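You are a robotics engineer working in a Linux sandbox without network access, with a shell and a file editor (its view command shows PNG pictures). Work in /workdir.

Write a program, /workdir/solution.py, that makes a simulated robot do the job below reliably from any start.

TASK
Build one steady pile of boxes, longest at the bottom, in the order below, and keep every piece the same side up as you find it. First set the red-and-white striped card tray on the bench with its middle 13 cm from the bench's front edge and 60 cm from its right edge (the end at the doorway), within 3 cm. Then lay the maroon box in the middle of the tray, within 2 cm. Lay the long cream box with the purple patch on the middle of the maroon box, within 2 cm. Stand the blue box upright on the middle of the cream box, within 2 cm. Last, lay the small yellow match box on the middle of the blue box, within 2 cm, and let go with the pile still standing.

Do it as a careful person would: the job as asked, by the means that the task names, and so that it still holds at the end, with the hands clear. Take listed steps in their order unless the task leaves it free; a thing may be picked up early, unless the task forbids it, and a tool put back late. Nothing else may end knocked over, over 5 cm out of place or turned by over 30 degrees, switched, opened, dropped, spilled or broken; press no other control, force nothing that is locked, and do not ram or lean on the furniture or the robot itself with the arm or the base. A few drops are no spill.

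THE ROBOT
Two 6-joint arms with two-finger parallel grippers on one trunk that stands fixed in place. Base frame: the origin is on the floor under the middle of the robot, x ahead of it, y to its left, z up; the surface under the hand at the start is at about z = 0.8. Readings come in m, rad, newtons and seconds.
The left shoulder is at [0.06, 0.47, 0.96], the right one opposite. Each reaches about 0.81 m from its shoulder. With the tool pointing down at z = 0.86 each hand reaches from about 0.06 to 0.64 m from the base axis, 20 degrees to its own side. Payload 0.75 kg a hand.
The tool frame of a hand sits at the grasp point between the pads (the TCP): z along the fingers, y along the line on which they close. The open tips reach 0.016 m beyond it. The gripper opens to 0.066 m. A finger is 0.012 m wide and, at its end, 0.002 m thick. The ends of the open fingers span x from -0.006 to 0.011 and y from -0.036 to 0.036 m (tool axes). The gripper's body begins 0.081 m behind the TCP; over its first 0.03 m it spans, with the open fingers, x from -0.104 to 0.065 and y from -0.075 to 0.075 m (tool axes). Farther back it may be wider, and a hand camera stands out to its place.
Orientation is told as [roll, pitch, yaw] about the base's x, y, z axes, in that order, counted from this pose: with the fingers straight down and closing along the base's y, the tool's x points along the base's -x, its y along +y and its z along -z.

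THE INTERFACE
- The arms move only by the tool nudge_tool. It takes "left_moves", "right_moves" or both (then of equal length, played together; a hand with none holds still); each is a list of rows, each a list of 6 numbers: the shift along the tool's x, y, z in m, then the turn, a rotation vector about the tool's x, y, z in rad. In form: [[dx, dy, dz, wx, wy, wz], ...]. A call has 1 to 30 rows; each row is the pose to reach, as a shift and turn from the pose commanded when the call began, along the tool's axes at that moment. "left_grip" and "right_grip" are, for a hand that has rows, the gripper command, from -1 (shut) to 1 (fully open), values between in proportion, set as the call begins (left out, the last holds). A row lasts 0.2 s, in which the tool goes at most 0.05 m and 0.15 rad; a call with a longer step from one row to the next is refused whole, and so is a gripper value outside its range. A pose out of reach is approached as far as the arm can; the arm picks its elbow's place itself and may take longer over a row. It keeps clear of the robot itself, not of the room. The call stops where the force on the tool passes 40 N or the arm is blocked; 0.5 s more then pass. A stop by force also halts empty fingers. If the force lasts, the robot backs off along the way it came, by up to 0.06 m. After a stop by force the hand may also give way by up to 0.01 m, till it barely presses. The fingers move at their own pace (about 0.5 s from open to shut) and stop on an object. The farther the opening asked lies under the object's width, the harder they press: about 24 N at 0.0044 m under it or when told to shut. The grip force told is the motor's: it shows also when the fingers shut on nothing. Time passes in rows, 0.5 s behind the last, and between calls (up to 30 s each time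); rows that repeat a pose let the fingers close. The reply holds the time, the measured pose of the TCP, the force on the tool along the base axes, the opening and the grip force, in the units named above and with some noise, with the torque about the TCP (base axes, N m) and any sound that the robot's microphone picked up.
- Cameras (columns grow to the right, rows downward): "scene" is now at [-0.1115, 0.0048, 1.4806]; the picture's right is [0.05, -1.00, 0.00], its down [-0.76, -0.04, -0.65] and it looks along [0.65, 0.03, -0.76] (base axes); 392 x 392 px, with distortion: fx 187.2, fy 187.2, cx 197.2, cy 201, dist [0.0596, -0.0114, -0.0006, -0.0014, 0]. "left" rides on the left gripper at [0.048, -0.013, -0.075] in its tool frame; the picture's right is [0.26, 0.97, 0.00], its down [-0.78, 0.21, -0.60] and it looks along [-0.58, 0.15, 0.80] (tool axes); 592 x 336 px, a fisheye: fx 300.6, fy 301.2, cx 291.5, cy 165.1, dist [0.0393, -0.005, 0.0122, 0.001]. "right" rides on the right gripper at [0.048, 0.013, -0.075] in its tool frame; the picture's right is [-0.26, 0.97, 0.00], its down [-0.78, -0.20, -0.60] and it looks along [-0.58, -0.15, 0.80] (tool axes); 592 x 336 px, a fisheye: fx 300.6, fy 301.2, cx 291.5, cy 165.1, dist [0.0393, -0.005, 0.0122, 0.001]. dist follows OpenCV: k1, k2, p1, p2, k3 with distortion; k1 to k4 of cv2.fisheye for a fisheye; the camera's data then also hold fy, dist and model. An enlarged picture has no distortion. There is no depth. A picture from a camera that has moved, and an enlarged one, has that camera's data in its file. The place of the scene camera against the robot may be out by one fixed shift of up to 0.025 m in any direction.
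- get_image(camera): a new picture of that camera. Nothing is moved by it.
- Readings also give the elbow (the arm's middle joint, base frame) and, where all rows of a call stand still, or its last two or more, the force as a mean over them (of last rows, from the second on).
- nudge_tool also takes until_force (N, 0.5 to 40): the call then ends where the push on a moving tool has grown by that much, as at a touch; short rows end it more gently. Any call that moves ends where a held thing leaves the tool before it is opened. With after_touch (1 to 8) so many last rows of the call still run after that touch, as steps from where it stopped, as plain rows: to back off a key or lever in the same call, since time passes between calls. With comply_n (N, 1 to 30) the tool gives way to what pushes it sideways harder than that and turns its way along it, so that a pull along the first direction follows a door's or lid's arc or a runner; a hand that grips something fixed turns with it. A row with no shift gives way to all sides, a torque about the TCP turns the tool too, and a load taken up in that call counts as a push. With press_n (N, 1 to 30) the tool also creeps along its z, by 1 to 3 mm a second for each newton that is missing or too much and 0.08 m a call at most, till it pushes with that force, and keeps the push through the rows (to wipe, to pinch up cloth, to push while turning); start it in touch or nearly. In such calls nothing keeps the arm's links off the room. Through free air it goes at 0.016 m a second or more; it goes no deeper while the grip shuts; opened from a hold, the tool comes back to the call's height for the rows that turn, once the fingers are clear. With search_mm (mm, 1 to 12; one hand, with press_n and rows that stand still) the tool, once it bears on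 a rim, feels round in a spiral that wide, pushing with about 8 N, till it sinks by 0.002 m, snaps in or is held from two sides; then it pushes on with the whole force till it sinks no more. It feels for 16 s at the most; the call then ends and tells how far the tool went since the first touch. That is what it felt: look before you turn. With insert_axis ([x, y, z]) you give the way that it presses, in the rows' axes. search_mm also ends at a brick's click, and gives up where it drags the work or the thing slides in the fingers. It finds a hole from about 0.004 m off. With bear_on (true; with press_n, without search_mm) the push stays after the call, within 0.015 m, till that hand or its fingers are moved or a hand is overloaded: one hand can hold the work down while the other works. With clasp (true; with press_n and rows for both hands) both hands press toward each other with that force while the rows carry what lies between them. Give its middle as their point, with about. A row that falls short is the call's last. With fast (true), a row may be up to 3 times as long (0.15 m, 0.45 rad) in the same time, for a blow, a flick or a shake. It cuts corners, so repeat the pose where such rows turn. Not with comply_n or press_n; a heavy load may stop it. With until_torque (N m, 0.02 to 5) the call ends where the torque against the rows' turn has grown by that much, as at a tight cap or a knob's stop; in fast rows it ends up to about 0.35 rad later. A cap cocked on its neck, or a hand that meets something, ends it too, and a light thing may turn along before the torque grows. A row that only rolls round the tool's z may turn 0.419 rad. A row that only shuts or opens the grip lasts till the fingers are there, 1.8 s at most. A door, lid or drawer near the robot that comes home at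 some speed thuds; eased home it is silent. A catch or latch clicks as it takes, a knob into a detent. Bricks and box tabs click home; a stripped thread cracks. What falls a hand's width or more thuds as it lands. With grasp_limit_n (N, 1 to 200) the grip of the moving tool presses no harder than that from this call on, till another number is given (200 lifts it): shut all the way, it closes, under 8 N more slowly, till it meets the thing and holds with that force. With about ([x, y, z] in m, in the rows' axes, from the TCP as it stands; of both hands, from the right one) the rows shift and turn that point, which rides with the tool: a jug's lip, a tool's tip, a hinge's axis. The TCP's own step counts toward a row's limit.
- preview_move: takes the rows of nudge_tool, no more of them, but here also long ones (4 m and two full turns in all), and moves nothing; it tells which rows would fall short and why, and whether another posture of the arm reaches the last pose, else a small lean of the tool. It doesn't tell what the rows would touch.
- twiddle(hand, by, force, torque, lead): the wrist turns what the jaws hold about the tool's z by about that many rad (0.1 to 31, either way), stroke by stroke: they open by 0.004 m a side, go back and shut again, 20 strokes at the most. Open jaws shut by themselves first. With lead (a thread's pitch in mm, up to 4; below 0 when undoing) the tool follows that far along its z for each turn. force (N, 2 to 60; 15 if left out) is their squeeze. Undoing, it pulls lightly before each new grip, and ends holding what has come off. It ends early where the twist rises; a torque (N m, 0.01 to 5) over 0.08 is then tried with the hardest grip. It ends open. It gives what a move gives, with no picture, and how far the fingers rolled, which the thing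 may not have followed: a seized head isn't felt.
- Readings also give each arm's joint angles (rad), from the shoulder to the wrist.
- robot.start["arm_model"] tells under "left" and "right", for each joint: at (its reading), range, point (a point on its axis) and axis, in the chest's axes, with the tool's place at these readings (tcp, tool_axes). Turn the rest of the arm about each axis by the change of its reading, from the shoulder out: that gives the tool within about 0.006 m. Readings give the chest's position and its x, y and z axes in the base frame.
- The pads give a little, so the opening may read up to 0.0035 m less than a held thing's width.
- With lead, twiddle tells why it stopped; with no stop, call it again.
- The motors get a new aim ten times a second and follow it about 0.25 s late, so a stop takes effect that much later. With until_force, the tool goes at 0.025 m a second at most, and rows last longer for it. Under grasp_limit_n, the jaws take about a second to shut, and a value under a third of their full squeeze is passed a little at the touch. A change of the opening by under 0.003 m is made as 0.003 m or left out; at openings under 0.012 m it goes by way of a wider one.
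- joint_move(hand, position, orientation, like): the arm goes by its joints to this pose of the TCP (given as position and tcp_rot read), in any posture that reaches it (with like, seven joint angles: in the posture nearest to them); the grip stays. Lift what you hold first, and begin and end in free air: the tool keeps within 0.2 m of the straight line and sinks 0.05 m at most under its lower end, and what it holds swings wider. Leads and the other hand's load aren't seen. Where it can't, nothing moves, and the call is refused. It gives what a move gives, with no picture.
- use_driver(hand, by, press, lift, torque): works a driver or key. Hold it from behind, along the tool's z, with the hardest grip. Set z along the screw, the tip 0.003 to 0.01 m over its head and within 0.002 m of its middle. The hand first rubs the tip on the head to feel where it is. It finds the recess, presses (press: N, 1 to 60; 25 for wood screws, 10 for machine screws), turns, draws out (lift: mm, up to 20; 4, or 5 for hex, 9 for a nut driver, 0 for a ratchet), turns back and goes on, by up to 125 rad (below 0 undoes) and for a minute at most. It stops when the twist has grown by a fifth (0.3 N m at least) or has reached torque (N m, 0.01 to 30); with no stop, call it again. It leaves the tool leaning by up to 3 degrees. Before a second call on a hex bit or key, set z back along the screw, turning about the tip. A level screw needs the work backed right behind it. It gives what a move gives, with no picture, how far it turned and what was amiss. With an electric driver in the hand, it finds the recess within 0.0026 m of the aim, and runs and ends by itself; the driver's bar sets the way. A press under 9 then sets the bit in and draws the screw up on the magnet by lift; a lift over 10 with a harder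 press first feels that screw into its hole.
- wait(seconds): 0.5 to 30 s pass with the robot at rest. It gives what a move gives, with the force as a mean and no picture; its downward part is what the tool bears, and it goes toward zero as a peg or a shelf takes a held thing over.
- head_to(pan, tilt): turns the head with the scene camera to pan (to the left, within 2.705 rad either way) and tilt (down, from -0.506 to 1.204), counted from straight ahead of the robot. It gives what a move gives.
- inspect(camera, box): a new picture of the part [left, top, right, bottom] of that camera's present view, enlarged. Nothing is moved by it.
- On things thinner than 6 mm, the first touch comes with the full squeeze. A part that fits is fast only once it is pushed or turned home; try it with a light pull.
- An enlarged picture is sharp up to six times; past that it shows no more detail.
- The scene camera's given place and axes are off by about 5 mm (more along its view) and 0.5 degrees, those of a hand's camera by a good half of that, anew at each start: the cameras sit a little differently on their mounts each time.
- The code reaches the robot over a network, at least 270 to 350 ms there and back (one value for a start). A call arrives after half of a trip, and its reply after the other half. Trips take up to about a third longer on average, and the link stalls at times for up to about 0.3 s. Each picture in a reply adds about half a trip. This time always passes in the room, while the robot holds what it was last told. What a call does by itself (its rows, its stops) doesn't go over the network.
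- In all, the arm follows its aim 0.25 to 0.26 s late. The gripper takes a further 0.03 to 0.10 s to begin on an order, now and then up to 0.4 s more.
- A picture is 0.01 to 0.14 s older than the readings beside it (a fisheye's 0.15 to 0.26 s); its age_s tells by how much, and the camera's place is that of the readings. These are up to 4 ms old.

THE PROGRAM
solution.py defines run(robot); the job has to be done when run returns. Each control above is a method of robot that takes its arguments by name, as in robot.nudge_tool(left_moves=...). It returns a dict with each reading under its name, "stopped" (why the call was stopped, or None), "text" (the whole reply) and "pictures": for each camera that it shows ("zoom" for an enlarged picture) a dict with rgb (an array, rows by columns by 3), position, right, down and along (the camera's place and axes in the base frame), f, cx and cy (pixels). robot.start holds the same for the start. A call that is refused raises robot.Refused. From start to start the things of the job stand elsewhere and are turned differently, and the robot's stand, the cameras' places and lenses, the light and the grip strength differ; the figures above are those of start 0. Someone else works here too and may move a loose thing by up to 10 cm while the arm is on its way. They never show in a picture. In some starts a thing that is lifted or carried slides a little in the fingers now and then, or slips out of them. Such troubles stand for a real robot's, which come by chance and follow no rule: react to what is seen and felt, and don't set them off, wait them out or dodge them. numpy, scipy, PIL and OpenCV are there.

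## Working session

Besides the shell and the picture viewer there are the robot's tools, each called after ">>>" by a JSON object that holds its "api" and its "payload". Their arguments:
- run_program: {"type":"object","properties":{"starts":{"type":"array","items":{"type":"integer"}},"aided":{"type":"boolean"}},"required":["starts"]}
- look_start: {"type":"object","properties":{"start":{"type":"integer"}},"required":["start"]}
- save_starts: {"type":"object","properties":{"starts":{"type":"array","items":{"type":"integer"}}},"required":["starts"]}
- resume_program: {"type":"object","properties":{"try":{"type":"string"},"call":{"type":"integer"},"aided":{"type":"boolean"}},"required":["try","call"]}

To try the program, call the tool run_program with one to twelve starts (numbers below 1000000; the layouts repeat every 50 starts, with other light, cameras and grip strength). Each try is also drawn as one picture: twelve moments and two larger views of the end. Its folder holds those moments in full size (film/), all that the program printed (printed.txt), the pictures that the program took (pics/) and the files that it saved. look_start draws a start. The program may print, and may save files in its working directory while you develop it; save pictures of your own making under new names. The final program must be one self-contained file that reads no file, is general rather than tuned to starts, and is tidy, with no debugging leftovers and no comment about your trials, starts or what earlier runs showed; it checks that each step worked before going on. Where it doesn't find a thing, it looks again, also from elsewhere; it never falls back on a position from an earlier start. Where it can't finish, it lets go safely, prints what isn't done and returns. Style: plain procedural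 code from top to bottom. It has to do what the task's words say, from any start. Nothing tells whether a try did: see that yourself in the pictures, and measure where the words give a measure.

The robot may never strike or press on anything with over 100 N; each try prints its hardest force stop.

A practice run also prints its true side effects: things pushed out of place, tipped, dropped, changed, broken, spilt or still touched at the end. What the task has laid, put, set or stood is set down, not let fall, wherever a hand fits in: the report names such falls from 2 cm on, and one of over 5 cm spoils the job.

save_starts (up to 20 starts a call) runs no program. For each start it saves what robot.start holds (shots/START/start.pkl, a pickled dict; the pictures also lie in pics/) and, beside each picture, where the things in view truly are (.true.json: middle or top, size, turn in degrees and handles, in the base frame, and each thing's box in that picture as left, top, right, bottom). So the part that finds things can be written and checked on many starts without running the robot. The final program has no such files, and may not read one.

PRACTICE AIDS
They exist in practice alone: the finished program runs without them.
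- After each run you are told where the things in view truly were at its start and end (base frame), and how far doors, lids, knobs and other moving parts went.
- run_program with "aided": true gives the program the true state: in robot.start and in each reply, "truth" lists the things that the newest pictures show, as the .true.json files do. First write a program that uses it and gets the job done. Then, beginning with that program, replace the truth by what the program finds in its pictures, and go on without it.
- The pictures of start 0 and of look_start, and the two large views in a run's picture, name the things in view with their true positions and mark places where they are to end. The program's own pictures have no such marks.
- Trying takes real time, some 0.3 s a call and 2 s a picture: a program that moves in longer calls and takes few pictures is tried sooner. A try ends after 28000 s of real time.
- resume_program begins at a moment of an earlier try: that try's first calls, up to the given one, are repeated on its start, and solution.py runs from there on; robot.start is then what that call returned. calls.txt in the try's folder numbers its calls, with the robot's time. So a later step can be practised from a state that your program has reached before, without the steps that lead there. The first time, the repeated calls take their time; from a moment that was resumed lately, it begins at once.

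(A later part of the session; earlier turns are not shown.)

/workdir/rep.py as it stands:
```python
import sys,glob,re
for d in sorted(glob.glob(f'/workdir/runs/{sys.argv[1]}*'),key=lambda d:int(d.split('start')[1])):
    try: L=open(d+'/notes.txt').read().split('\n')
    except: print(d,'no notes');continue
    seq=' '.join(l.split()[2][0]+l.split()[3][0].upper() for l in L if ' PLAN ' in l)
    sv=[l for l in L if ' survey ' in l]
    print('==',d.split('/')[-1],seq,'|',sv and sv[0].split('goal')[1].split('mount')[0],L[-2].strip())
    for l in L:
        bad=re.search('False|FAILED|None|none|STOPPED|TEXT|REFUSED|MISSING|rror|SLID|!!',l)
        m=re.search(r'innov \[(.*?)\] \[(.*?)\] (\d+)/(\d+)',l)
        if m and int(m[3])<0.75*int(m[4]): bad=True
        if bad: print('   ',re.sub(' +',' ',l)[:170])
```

>>> {"api": "run_program", "payload": {"starts": [7,8,9,10,11,12,13,14,15,16], "aided": true}}

```text
start 7: the program ran to its end; ended at 585 s after 377 calls; force stops 0; side effects: none; picture: runs/012_start7/film.png
truly, at the start (base frame, m): striped card tray middle [0.482, 0.284, 0.81], turned 0.0 degrees; bench front strip top [0.46, 0.03, 0.8], turned -90.0 degrees; maroon fuse box middle [0.555, -0.218, 0.82], turned -90.0 degrees; striped card tray top [0.482, 0.284, 0.802], turned 0.0 degrees; gasket shellac box middle [0.466, -0.216, 0.818], turned -90.0 degrees; blue spark plug box middle [0.54, 0.031, 0.844], turned 17.0 degrees; yellow match box middle [0.407, 0.085, 0.807], turned -55.0 degrees; teal solenoid coil middle [0.645, -0.252, 0.825], turned -125.0 degrees; black knurled idle screw middle [0.707, -0.181, 0.912], turned 168.0 degrees; thread tape spool middle [0.645, -0.14, 0.813], turned -80.0 degrees; hex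 key middle [0.625, -0.381, 0.807], turned -88.0 degrees; knurled coil nut middle [0.705, -0.31, 0.811], turned -90.0 degrees; green screwdriver middle [0.662, -0.466, 0.817], turned -107.0 degrees
truly, at the end (base frame, m): striped card tray middle [0.461, -0.002, 0.81], turned -90.0 degrees; bench front strip top [0.46, 0.03, 0.8], turned -90.0 degrees; maroon fuse box middle [0.468, -0.001, 0.824], turned -89.0 degrees; striped card tray top [0.461, -0.002, 0.802], turned -90.0 degrees; gasket shellac box middle [0.471, -0.001, 0.862], turned -89.0 degrees; blue spark plug box middle [0.472, -0.001, 0.924], turned 16.0 degrees; yellow match box middle [0.471, 0.005, 0.975], turned -72.0 degrees; cotton waste wad middle [0.672, 0.508, 0.82]; hex key middle [0.625, -0.381, 0.807], turned -88.0 degrees
truly, parts that move: probe rod slides from -85 (shut) to 0 (open) mm: -0 at the start, -0 to -0 on the way, -0 at the end; vice jaw slides from 0 (shut) to 80 (open) mm: 0 at the start, 0 to 0 on the way, 0 at the end; vice screw bar turns from 0 (shut) to 200 (open) degrees: 0 at the start, 0 to 0 on the way, 0 at the end
The pile is built.

start 8: the program ran to its end; ended at 408 s after 253 calls; force stops 0; side effects: none; picture: runs/012_start8/film.png
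truly, at the start (base frame, m): striped card tray middle [0.38, 0.286, 0.81], turned 0.0 degrees; maroon fuse box middle [0.426, -0.193, 0.82], turned -90.0 degrees; striped card tray top [0.38, 0.286, 0.802], turned 0.0 degrees; gasket shellac box middle [0.339, -0.205, 0.818], turned -90.0 degrees; blue spark plug box middle [0.412, 0.024, 0.844], turned 42.0 degrees; yellow match box middle [0.318, 0.18, 0.807], turned -10.0 degrees; thread tape spool middle [0.595, -0.14, 0.813], turned -80.0 degrees; black knurled idle screw middle [0.657, -0.18, 0.912], turned 168.0 degrees; teal solenoid coil middle [0.595, -0.252, 0.825], turned -125.0 degrees
truly, at the end (base frame, m): striped card tray middle [0.407, 0.0, 0.81], turned -90.0 degrees; bench front strip top [0.41, 0.03, 0.8], turned -90.0 degrees; maroon fuse box middle [0.407, -0.001, 0.824], turned -90.0 degrees; striped card tray top [0.407, 0.0, 0.802], turned -90.0 degrees; gasket shellac box middle [0.406, 0.001, 0.862], turned -90.0 degrees; blue spark plug box middle [0.409, -0.002, 0.924], turned 0.0 degrees; yellow match box middle [0.409, -0.002, 0.975], turned -74.0 degrees; hex key middle [0.575, -0.381, 0.807], turned -88.0 degrees; green screwdriver middle [0.612, -0.466, 0.817], turned -107.0 degrees; cotton waste wad middle [0.622, 0.508, 0.82]; teal solenoid coil middle [0.595, -0.252, 0.825], turned -125.0 degrees
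truly, parts that move: probe rod slides from -85 (shut) to 0 (open) mm: -0 at the start, -0 to -0 on the way, -0 at the end; vice jaw slides from 0 (shut) to 80 (open) mm: 0 at the start, 0 to 0 on the way, 0 at the end
The pile is built.

start 9: the program ran to its end; ended at 483 s after 297 calls; force stops 0; side effects: none; picture: runs/012_start9/film.png
truly, at the start (base frame, m): striped card tray middle [0.326, 0.317, 0.81], turned 0.0 degrees; bench front strip top [0.36, 0.03, 0.8], turned -90.0 degrees; maroon fuse box middle [0.464, -0.196, 0.82], turned -90.0 degrees; striped card tray top [0.326, 0.317, 0.802], turned 0.0 degrees; gasket shellac box middle [0.407, -0.193, 0.818], turned -90.0 degrees; blue spark plug box middle [0.429, 0.07, 0.844], turned -56.0 degrees; yellow match box middle [0.329, 0.01, 0.807], turned -168.0 degrees; black knurled idle screw middle [0.607, -0.18, 0.912], turned 168.0 degrees; thread tape spool middle [0.545, -0.14, 0.813], turned -80.0 degrees; teal solenoid coil middle [0.545, -0.252, 0.825], turned -125.0 degrees; hex key middle [0.525, -0.381, 0.807], turned -88.0 degrees; knurled coil nut middle [0.605, -0.31, 0.811], turned -90.0 degrees; black-lidded gas reducer middle [0.683, -0.167, 0.857], turned 168.0 degrees; green screwdriver middle [0.562, -0.466, 0.817], turned -107.0 degrees
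truly, at the end (base frame, m): striped card tray middle [0.36, -0.002, 0.81], turned -90.0 degrees; bench front strip top [0.36, 0.03, 0.8], turned -90.0 degrees; maroon fuse box middle [0.361, -0.002, 0.824], turned -90.0 degrees; striped card tray top [0.36, -0.002, 0.802], turned -90.0 degrees; gasket shellac box middle [0.361, -0.001, 0.862], turned -90.0 degrees; blue spark plug box middle [0.359, -0.002, 0.924], turned -90.0 degrees; yellow match box middle [0.359, -0.003, 0.975], turned -91.0 degrees; hex key middle [0.525, -0.381, 0.807], turned -88.0 degrees; green screwdriver middle [0.562, -0.466, 0.817], turned -107.0 degrees; cotton waste wad middle [0.572, 0.508, 0.82]; teal solenoid coil middle [0.545, -0.252, 0.825], turned -125.0 degrees; black knurled idle screw middle [0.607, -0.18, 0.912], turned 168.0 degrees; knurled coil nut middle [0.605, -0.31, 0.811], turned -90.0 degrees; 19 mm spanner middle [0.655, -0.437, 0.809], turned -87.0 degrees
truly, parts that move: probe rod slides from -85 (shut) to 0 (open) mm: -0 at the start, -0 to -0 on the way, -0 at the end; vice jaw slides from 0 (shut) to 80 (open) mm: 0 at the start, 0 to 0 on the way, 0 at the end
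The pile is built.

start 10: the program ran to its end; ended at 470 s after 292 calls; force stops 0; side effects: none; picture: runs/012_start10/film.png
truly, at the start (base frame, m): striped card tray middle [0.369, 0.201, 0.81], turned 0.0 degrees; bench front strip top [0.41, -0.02, 0.8], turned -90.0 degrees; maroon fuse box middle [0.395, -0.287, 0.82], turned -90.0 degrees; striped card tray top [0.369, 0.201, 0.802], turned 0.0 degrees; gasket shellac box middle [0.322, -0.269, 0.818], turned -90.0 degrees; blue spark plug box middle [0.399, 0.069, 0.844], turned 75.0 degrees; yellow match box middle [0.379, -0.055, 0.807], turned 88.0 degrees; black knurled idle screw middle [0.657, -0.23, 0.912], turned 168.0 degrees; teal solenoid coil middle [0.595, -0.302, 0.825], turned -125.0 degrees; hex key middle [0.575, -0.431, 0.807], turned -88.0 degrees; thread tape spool middle [0.595, -0.19, 0.813], turned -80.0 degrees; knurled coil nut middle [0.655, -0.36, 0.811], turned -90.0 degrees; green screwdriver middle [0.612, -0.516, 0.817], turned -107.0 degrees; black-lidded gas reducer middle [0.733, -0.217, 0.857], turned 168.0 degrees; 19 mm spanner middle [0.705, -0.487, 0.809], turned -87.0 degrees; floral cloth middle [0.718, 0.128, 0.804], its own corners [[0.534, 0.334, 0.801], [0.549, -0.08, 0.801], [0.893, -0.08, 0.801], [0.877, 0.344, 0.801]], 84% lying open
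truly, at the end (base frame, m): striped card tray middle [0.405, -0.048, 0.81], turned -90.0 degrees; bench front strip top [0.41, -0.02, 0.8], turned -90.0 degrees; maroon fuse box middle [0.406, -0.048, 0.824], turned -90.0 degrees; striped card tray top [0.405, -0.048, 0.802], turned -90.0 degrees; gasket shellac box middle [0.406, -0.047, 0.862], turned -90.0 degrees; blue spark plug box middle [0.406, -0.049, 0.924], turned 15.0 degrees; yellow match box middle [0.407, -0.049, 0.975], turned 75.0 degrees; hex key middle [0.575, -0.431, 0.807], turned -88.0 degrees; teal solenoid coil middle [0.595, -0.302, 0.825], turned -125.0 degrees; green screwdriver middle [0.612, -0.516, 0.817], turned -107.0 degrees; cotton waste wad middle [0.622, 0.458, 0.82]; black knurled idle screw middle [0.657, -0.23, 0.912], turned 168.0 degrees
truly, parts that move: probe rod slides from -85 (shut) to 0 (open) mm: -0 at the start, -0 to -0 on the way, -0 at the end
The pile is built.

start 11: the program ran to its end; ended at 22 s after 22 calls; force stops 0; side effects: none; picture: runs/012_start11/film.png
truly, at the start (base frame, m): striped card tray middle [0.414, 0.259, 0.81], turned 0.0 degrees; bench front strip top [0.41, -0.02, 0.8], turned -90.0 degrees; maroon fuse box middle [0.425, -0.247, 0.82], turned -90.0 degrees; striped card tray top [0.414, 0.259, 0.802], turned 0.0 degrees; gasket shellac box middle [0.349, -0.326, 0.818], turned -90.0 degrees; blue spark plug box middle [0.474, -0.045, 0.844], turned -123.0 degrees; yellow match box middle [0.357, -0.003, 0.807], turned 149.0 degrees; black knurled idle screw middle [0.657, -0.23, 0.912], turned 168.0 degrees; hex key middle [0.575, -0.431, 0.807], turned -88.0 degrees; teal solenoid coil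 middle [0.595, -0.302, 0.825], turned -125.0 degrees; green screwdriver middle [0.612, -0.516, 0.817], turned -107.0 degrees; thread tape spool middle [0.595, -0.19, 0.813], turned -80.0 degrees; knurled coil nut middle [0.655, -0.36, 0.811], turned -90.0 degrees; black-lidded gas reducer middle [0.733, -0.217, 0.857], turned 168.0 degrees
truly, at the end (base frame, m): striped card tray middle [0.414, 0.259, 0.81], turned 0.0 degrees; bench front strip top [0.41, -0.02, 0.8], turned -90.0 degrees; maroon fuse box middle [0.425, -0.247, 0.82], turned -90.0 degrees; striped card tray top [0.414, 0.259, 0.802], turned 0.0 degrees; gasket shellac box middle [0.349, -0.326, 0.818], turned -90.0 degrees; blue spark plug box middle [0.474, -0.045, 0.844], turned -123.0 degrees; yellow match box middle [0.357, -0.003, 0.807], turned 149.0 degrees; hex key middle [0.575, -0.431, 0.807], turned -88.0 degrees; teal solenoid coil middle [0.595, -0.302, 0.825], turned -125.0 degrees; cotton waste wad middle [0.622, 0.458, 0.82]; green screwdriver middle [0.612, -0.516, 0.817], turned -107.0 degrees; black knurled idle screw middle [0.657, -0.23, 0.912], turned 168.0 degrees
Not done: the pieces and the bench's edges were not all found

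start 12: the program ran to its end; ended at 521 s after 345 calls; force stops 0; side effects: none; picture: runs/012_start12/film.png
truly, at the start (base frame, m): striped card tray middle [0.419, 0.245, 0.81], turned 0.0 degrees; bench front strip top [0.41, -0.02, 0.8], turned -90.0 degrees; maroon fuse box middle [0.482, -0.295, 0.82], turned -90.0 degrees; striped card tray top [0.419, 0.245, 0.802], turned 0.0 degrees; gasket shellac box middle [0.412, -0.317, 0.818], turned -90.0 degrees; blue spark plug box middle [0.499, 0.07, 0.844], turned -129.0 degrees; yellow match box middle [0.338, -0.085, 0.807], turned -160.0 degrees; hex key middle [0.575, -0.431, 0.807], turned -88.0 degrees; teal solenoid coil middle [0.595, -0.302, 0.825], turned -125.0 degrees; thread tape spool middle [0.595, -0.19, 0.813], turned -80.0 degrees; green screwdriver middle [0.612, -0.516, 0.817], turned -107.0 degrees; knurled coil nut middle [0.655, -0.36, 0.811], turned -90.0 degrees; black-lidded gas reducer middle [0.733, -0.217, 0.857], turned 168.0 degrees; 19 mm spanner middle [0.705, -0.487, 0.809], turned -87.0 degrees; floral cloth middle [0.718, 0.128, 0.804], its own corners [[0.534, 0.334, 0.801], [0.549, -0.08, 0.801], [0.893, -0.08, 0.801], [0.877, 0.344, 0.801]], 84% lying open
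truly, at the end (base frame, m): striped card tray middle [0.409, -0.045, 0.81], turned -91.0 degrees; bench front strip top [0.41, -0.02, 0.8], turned -90.0 degrees; maroon fuse box middle [0.41, -0.044, 0.824], turned -91.0 degrees; striped card tray top [0.409, -0.045, 0.802], turned -91.0 degrees; gasket shellac box middle [0.409, -0.043, 0.862], turned -91.0 degrees; blue spark plug box middle [0.409, -0.043, 0.924], turned -166.0 degrees; yellow match box middle [0.409, -0.043, 0.975], turned -107.0 degrees; hex key middle [0.575, -0.431, 0.807], turned -88.0 degrees; teal solenoid coil middle [0.595, -0.302, 0.825], turned -125.0 degrees; cotton waste wad middle [0.622, 0.458, 0.82]; green screwdriver middle [0.612, -0.516, 0.817], turned -107.0 degrees; black knurled idle screw middle [0.657, -0.23, 0.912], turned 168.0 degrees
truly, parts that move: probe rod slides from -85 (shut) to 0 (open) mm: -0 at the start, -0 to -0 on the way, -0 at the end
The pile is built.

start 13: the program ran to its end; ended at 328 s after 216 calls; force stops 0; side effects: none; picture: runs/012_start13/film.png
truly, at the start (base frame, m): striped card tray middle [0.296, 0.142, 0.81], turned 0.0 degrees; bench front strip top [0.36, -0.02, 0.8], turned -90.0 degrees; maroon fuse box middle [0.419, -0.316, 0.82], turned -90.0 degrees; striped card tray top [0.296, 0.142, 0.802], turned 0.0 degrees; gasket shellac box middle [0.355, -0.306, 0.818], turned -90.0 degrees; blue spark plug box middle [0.447, 0.058, 0.844], turned -149.0 degrees; yellow match box middle [0.366, -0.034, 0.807], turned -41.0 degrees; teal solenoid coil middle [0.545, -0.302, 0.825], turned -125.0 degrees; hex key middle [0.525, -0.431, 0.807], turned -88.0 degrees; green screwdriver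 middle [0.562, -0.516, 0.817], turned -107.0 degrees; knurled coil nut middle [0.605, -0.36, 0.811], turned -90.0 degrees; thread tape spool middle [0.545, -0.19, 0.813], turned -80.0 degrees; floral cloth middle [0.668, 0.128, 0.804], its own corners [[0.484, 0.334, 0.801], [0.499, -0.08, 0.801], [0.843, -0.08, 0.801], [0.827, 0.344, 0.801]], 84% lying open; black-lidded gas reducer middle [0.683, -0.217, 0.857], turned 168.0 degrees; 19 mm spanner middle [0.655, -0.487, 0.809], turned -87.0 degrees
truly, at the end (base frame, m): striped card tray middle [0.359, -0.051, 0.81], turned -90.0 degrees; bench front strip top [0.36, -0.02, 0.8], turned -90.0 degrees; maroon fuse box middle [0.362, -0.051, 0.824], turned -88.0 degrees; striped card tray top [0.359, -0.051, 0.802], turned -90.0 degrees; gasket shellac box middle [0.355, -0.306, 0.818], turned -90.0 degrees; blue spark plug box middle [0.4, 0.306, 0.844], turned -150.0 degrees; yellow match box middle [0.356, -0.489, 0.807], turned -90.0 degrees; hex key middle [0.525, -0.431, 0.807], turned -88.0 degrees; teal solenoid coil middle [0.545, -0.302, 0.825], turned -125.0 degrees; green screwdriver middle [0.562, -0.516, 0.817], turned -107.0 degrees; cotton waste wad middle [0.572, 0.458, 0.82]; black knurled idle screw middle [0.607, -0.23, 0.912], turned 168.0 degrees; knurled coil nut middle [0.605, -0.36, 0.811], turned -90.0 degrees; thread tape spool middle [0.545, -0.19, 0.813], turned -80.0 degrees
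truly, parts that move: probe rod slides from -85 (shut) to 0 (open) mm: -0 at the start, -0 to -0 on the way, -0 at the end
Not done: lost sight of: yellow

start 14: the program ran to its end; ended at 464 s after 293 calls; force stops 0; side effects: none; picture: runs/012_start14/film.png
truly, at the start (base frame, m): striped card tray middle [0.487, 0.309, 0.81], turned 0.0 degrees; bench front strip top [0.46, 0.03, 0.8], turned -90.0 degrees; maroon fuse box middle [0.457, -0.237, 0.82], turned -90.0 degrees; striped card tray top [0.487, 0.309, 0.802], turned 0.0 degrees; gasket shellac box middle [0.353, -0.244, 0.818], turned -90.0 degrees; blue spark plug box middle [0.485, 0.04, 0.844], turned 12.0 degrees; yellow match box middle [0.434, 0.13, 0.807], turned 126.0 degrees
truly, at the end (base frame, m): striped card tray middle [0.458, -0.002, 0.81], turned -90.0 degrees; bench front strip top [0.46, 0.03, 0.8], turned -90.0 degrees; maroon fuse box middle [0.459, -0.001, 0.824], turned -90.0 degrees; striped card tray top [0.458, -0.002, 0.802], turned -90.0 degrees; gasket shellac box middle [0.457, 0.0, 0.862], turned -89.0 degrees; blue spark plug box middle [0.458, 0.002, 0.924], turned 15.0 degrees; yellow match box middle [0.398, 0.616, 0.807], turned -150.0 degrees; cotton waste wad middle [0.672, 0.508, 0.82]; vice jaw middle [0.352, 0.92, 0.864], slid to 0.0 (shut 0.0, open 0.08); vice screw bar middle [0.263, 0.92, 0.846], turned to 0.0 degrees (shut 0.0, open 200.0); steel wash bowl middle [0.745, 0.77, 0.844], turned -90.0 degrees; hex key middle [0.625, -0.381, 0.807], turned -88.0 degrees
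truly, parts that move: vice jaw slides from 0 (shut) to 80 (open) mm: 0 at the start, 0 to 0 on the way, 0 at the end; probe rod slides from -85 (shut) to 0 (open) mm: -0 at the start, -0 to -0 on the way, -0 at the end; vice screw bar turns from 0 (shut) to 200 (open) degrees: 0 at the start, 0 to 0 on the way, 0 at the end; red test key slides from 0 (shut) to 4 (open) mm: -0 at the start, -0 to -0 on the way, -0 at the end
Not done: lost sight of: yellow

start 15: the program ran to its end; ended at 472 s after 290 calls; force stops 0; side effects: none; picture: runs/012_start15/film.png
truly, at the start (base frame, m): striped card tray middle [0.381, 0.331, 0.81], turned 0.0 degrees; bench front strip top [0.41, 0.03, 0.8], turned -90.0 degrees; maroon fuse box middle [0.462, -0.251, 0.82], turned -90.0 degrees; striped card tray top [0.381, 0.331, 0.802], turned 0.0 degrees; gasket shellac box middle [0.403, -0.2, 0.818], turned -90.0 degrees; blue spark plug box middle [0.487, 0.047, 0.844], turned -72.0 degrees; yellow match box middle [0.303, 0.085, 0.807], turned -23.0 degrees; thread tape spool middle [0.595, -0.14, 0.813], turned -80.0 degrees; black knurled idle screw middle [0.657, -0.181, 0.912], turned 168.0 degrees; teal solenoid coil middle [0.595, -0.252, 0.825], turned -125.0 degrees; hex key middle [0.575, -0.381, 0.807], turned -88.0 degrees; knurled coil nut middle [0.655, -0.31, 0.811], turned -90.0 degrees; black-lidded gas reducer middle [0.733, -0.168, 0.857], turned 168.0 degrees; green screwdriver middle [0.612, -0.466, 0.817], turned -107.0 degrees
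truly, at the end (base frame, m): striped card tray middle [0.407, -0.001, 0.81], turned -91.0 degrees; bench front strip top [0.41, 0.03, 0.8], turned -90.0 degrees; maroon fuse box middle [0.409, 0.0, 0.824], turned -91.0 degrees; striped card tray top [0.407, -0.001, 0.802], turned -91.0 degrees; gasket shellac box middle [0.409, 0.0, 0.862], turned -90.0 degrees; blue spark plug box middle [0.408, 0.002, 0.924], turned -91.0 degrees; yellow match box middle [0.407, 0.003, 0.975], turned -76.0 degrees; hex key middle [0.575, -0.381, 0.807], turned -88.0 degrees; green screwdriver middle [0.612, -0.466, 0.817], turned -107.0 degrees; cotton waste wad middle [0.622, 0.508, 0.82]; teal solenoid coil middle [0.595, -0.252, 0.825], turned -125.0 degrees
truly, parts that move: probe rod slides from -85 (shut) to 0 (open) mm: -0 at the start, -0 to -0 on the way, -0 at the end; vice jaw slides from 0 (shut) to 80 (open) mm: 0 at the start, 0 to 0 on the way, 0 at the end; vice screw bar turns from 0 (shut) to 200 (open) degrees: 0 at the start, 0 to 0 on the way, 0 at the end; red test key slides from 0 (shut) to 4 (open) mm: -0 at the start, -0 to -0 on the way, -0 at the end
The pile is built.

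start 16: the program ran to its end; ended at 354 s after 221 calls; force stops 0; side effects: none; picture: runs/012_start16/film.png
truly, at the start (base frame, m): striped card tray middle [0.431, 0.216, 0.81], turned 0.0 degrees; bench front strip top [0.41, 0.03, 0.8], turned -90.0 degrees; maroon fuse box middle [0.498, -0.216, 0.82], turned -90.0 degrees; striped card tray top [0.431, 0.216, 0.802], turned 0.0 degrees; gasket shellac box middle [0.432, -0.234, 0.818], turned -90.0 degrees; blue spark plug box middle [0.458, 0.104, 0.844], turned -150.0 degrees; yellow match box middle [0.331, 0.028, 0.807], turned -179.0 degrees; black knurled idle screw middle [0.657, -0.181, 0.912], turned 168.0 degrees; teal solenoid coil middle [0.595, -0.252, 0.825], turned -125.0 degrees; thread tape spool middle [0.595, -0.14, 0.813], turned -80.0 degrees; hex key middle [0.575, -0.381, 0.807], turned -88.0 degrees
truly, at the end (base frame, m): striped card tray middle [0.409, 0.005, 0.81], turned -90.0 degrees; bench front strip top [0.41, 0.03, 0.8], turned -90.0 degrees; maroon fuse box middle [0.508, -0.281, 0.82], turned -90.0 degrees; striped card tray top [0.409, 0.005, 0.802], turned -90.0 degrees; gasket shellac box middle [0.432, -0.234, 0.818], turned -90.0 degrees; blue spark plug box middle [0.448, 0.404, 0.844], turned -120.0 degrees; yellow match box middle [0.348, 0.502, 0.807], turned -90.0 degrees; hex key middle [0.575, -0.381, 0.807], turned -88.0 degrees; green screwdriver middle [0.612, -0.466, 0.817], turned -107.0 degrees; cotton waste wad middle [0.622, 0.508, 0.82]; teal solenoid coil middle [0.595, -0.252, 0.825], turned -125.0 degrees
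truly, parts that move: probe rod slides from -85 (shut) to 0 (open) mm: -0 at the start, -0 to -0 on the way, -0 at the end; vice jaw slides from 0 (shut) to 80 (open) mm: 0 at the start, 0 to 0 on the way, 0 at the end; vice screw bar turns from 0 (shut) to 200 (open) degrees: 0 at the start, 0 to 0 on the way, 0 at the end
Not done: too many attempts
```

```bash
cd /workdir && python3 rep.py 012
```

```text
== 012_start7 bL yL yL tL mR cR bL yL yL |  [463.9 -10.2 800. ] yaw -0.5  377 cpu 33 clock 582.2
     76 settle False [ 1.1 -1.9 3.9] 0.5
     77 pick_up False width 0.0577
    139 SLID tray [-2.9 -2.5 0.2] [ 0. -0. -0.4]
    257 SLID blue [3. 0.1 4.2] [-0. -0.2 0.2]
    269 SLID blue [-3.2 -0. -4. ] [ 0.2 0.5 -0.1]
    286 sight FAILED left yellow
    287 pick_up False width 0.0577
    316 TEXT ['left hand out of reach, approached as far as the arm can: row 21 (row 21: joint 4, 6 at its end (1 is at the shoulder); short by 0.006 m and 0.035 rad)']
    325 settle False [ 1.4 1. -8.8] 0.9
    332 settle False [ 2.1 1.5 -8.3] 0.9
    339 settle False [ 2.1 3.1 -8.8] 1.2
    346 settle False [-0. 1. -8.6] 1.0
    353 settle False [ 2.2 0.8 -8.4] 1.4
    360 settle False [ 2.4 1.3 -8.3] 0.8
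    369 TEXT ['left hand out of reach, approached as far as the arm can: row 11 (row 11: joint 4, 6 at its end (1 is at the shoulder); short by 0.008 m and 0.035 rad)']
    370 TEXT ['left hand out of reach, approached as far as the arm can: row 5 (row 5: joint 6 at its end (1 is at the shoulder); short by 0.007 m and 0.035 rad)']
== 012_start8 bL tL mR cR bL yL |  [412.   8. 800.] yaw 0.0  253 cpu 25 clock 405.2
== 012_start9 bL yR tL mR cR bL yR |  [356.1   8.1 800. ] yaw 0.5  297 cpu 27 clock 479.2
     82 SLID yellow [1.4 0.2 4. ] [-0.1 -0.7 0.1]
    118 SLID tray [ 0.4 -2.3 2.6] [ 0.1 0.4 -0. ]
    234 SLID blue [ 2.2 0.2 10.8] [ 0.1 -0.3 -0.1]
== 012_start10 bL yR tL mR cR bL yR |  [405.9 -40.1 800. ] yaw -0.2  292 cpu 27 clock 466.4
    112 SLID tray [-2.2 -2.5 -0.3] [0.2 0.2 0. ]
    115 SLID tray [ 3.3 0.5 -1. ] [-0.1 -0. -0.1]
    148 SLID maroon [ 2.6 -0. 6.2] [ 0.2 -1.4 -0.8]
    152 SLID maroon [ 0.9 -0.7 -2.9] [ 0.1 1.7 -0.5]
    157 SLID maroon [-1. 0.7 2.9] [ 0.2 -1.1 0.4]
== 012_start11  |  [410.   0. 800.] yaw 0.0  22 cpu 4 clock 10.7
     22 survey False goal [410. 0. 800.] yaw 0.0 mount [ 1.4 0.1 -1.4] [-1.7 2.7 -2.9]
== 012_start12 bL yR yR tL mR cR bL bL yR |  [422.7 -46.  800. ] yaw 0.0  345 cpu 33 clock 518.5
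     71 sight FAILED right yellow
     72 pick_up False width 0.0581
    139 SLID tray [ 1.3 1.8 -0.1] [-0.2 -3.4 -0.6]
    213 SLID cream [ 8.6 -0.1 -2.3] [-0.2 0.7 0.1]
    217 SLID cream [-11. -1. 4.4] [0. 3.3 1.5]
    221 SLID cream [-2.8 -0.5 1.8] [0.4 0.3 0.4]
    225 SLID cream [ 7.8 0.9 -3.5] [-0.4 -2. -0.9]
    230 SLID cream [ 3.6 0.3 -2.3] [-0.1 -0.2 -0.7]
    257 settle False [1.3 0.2 4.3] 0.8
    258 pick_up False width 0.0657
== 012_start13 bL yR tL mR cR |  [357.2 -48.  800. ] yaw 0.0  216 cpu 19 clock 322.6
     98 SLID yellow [ 0.2 -0. 0.4] [-0.4 -4.5 -0. ]
    170 SLID maroon [ 1.8 2.8 -5.7] [-0.1 3.3 -0.5]
    179 SLID maroon [ 0.7 2.1 -2.6] [0.5 4.3 0.6]
    204 settle False [ 1.9 -1.8 3.3] 0.6
    205 pick_up False width 0.0541
    216 MISSING ['yellow']
== 012_start14 bL yL tL mR cR bL yL yL |  [457.8 -10.  800. ] yaw 0.0  293 cpu 26 clock 459.2
    228 SLID blue [ 7.8 -0.1 10.3] [0.5 2.4 0. ]
    234 SLID blue [ -8.2 0.3 -10.1] [-0.6 -2.2 -0. ]
    258 TEXT ["left hand out of reach, approached as far as the arm can: row 16 (row 16: the arm can't take that pose from this posture; short by 0.004 m and 0.017 rad)"]
    265 settle False [-6.2 -4. -3.1] 2.6
    266 pick_up False width 0.0575
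    282 settle False [-9.7 -5.2 -6. ] 3.7
    283 TEXT ["left hand out of reach, approached as far as the arm can: row 1 (row 1: the arm can't take that pose from this posture; short by 0.004 m and 0.0 rad)"]
    283 pick_up False width 0.0575
    284 TEXT ["left hand out of reach, approached as far as the arm can: row 3 (row 3: the arm can't take that pose from this posture; short by 0.022 m and 0.052 rad)"]
    293 MISSING ['yellow']
== 012_start15 bL yL tL mR cR bL yL |  [411.8   3.7 800. ] yaw -0.7  290 cpu 26 clock 468.7
     46 SLID blue [ 2.1 -0.3 4.8] [ 0.2 -2.8 0.6]
     82 SLID yellow [ 0.2 -0. 4.8] [0.3 1. 0. ]
    190 SLID cream [-6.1 0.2 3.9] [-0.1 1.4 -0.5]
    195 SLID cream [-8.1 -0.8 5.2] [0.4 1.6 0.8]
== 012_start16 bL yL tL mR mR mR mR mR mR mR mR |  [408.9  16.  800. ] yaw 0.0  221 cpu 22 clock 354.1
     83 SLID yellow [-0.2 -0.2 -0.1] [-0.4 5.5 -0.2]
    121 SLID tray [2.2 0.5 4.8] [ 0.1 -0.9 -0.4]
    142 still_there maroon False 27/55 c0.48
    142 pick_up False width 0.0659
    153 sight FAILED right maroon
    153 pick_up False width 0.0659
    164 sight FAILED right maroon
    164 pick_up False width 0.0659
    175 sight FAILED right maroon
    175 pick_up False width 0.0659
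    186 sight FAILED right maroon
    186 pick_up False width 0.0659
    197 sight FAILED right maroon
    197 pick_up False width 0.0659
    208 sight FAILED right maroon
    208 pick_up False width 0.0659
    219 sight FAILED right maroon
    219 pick_up False width 0.0659
```

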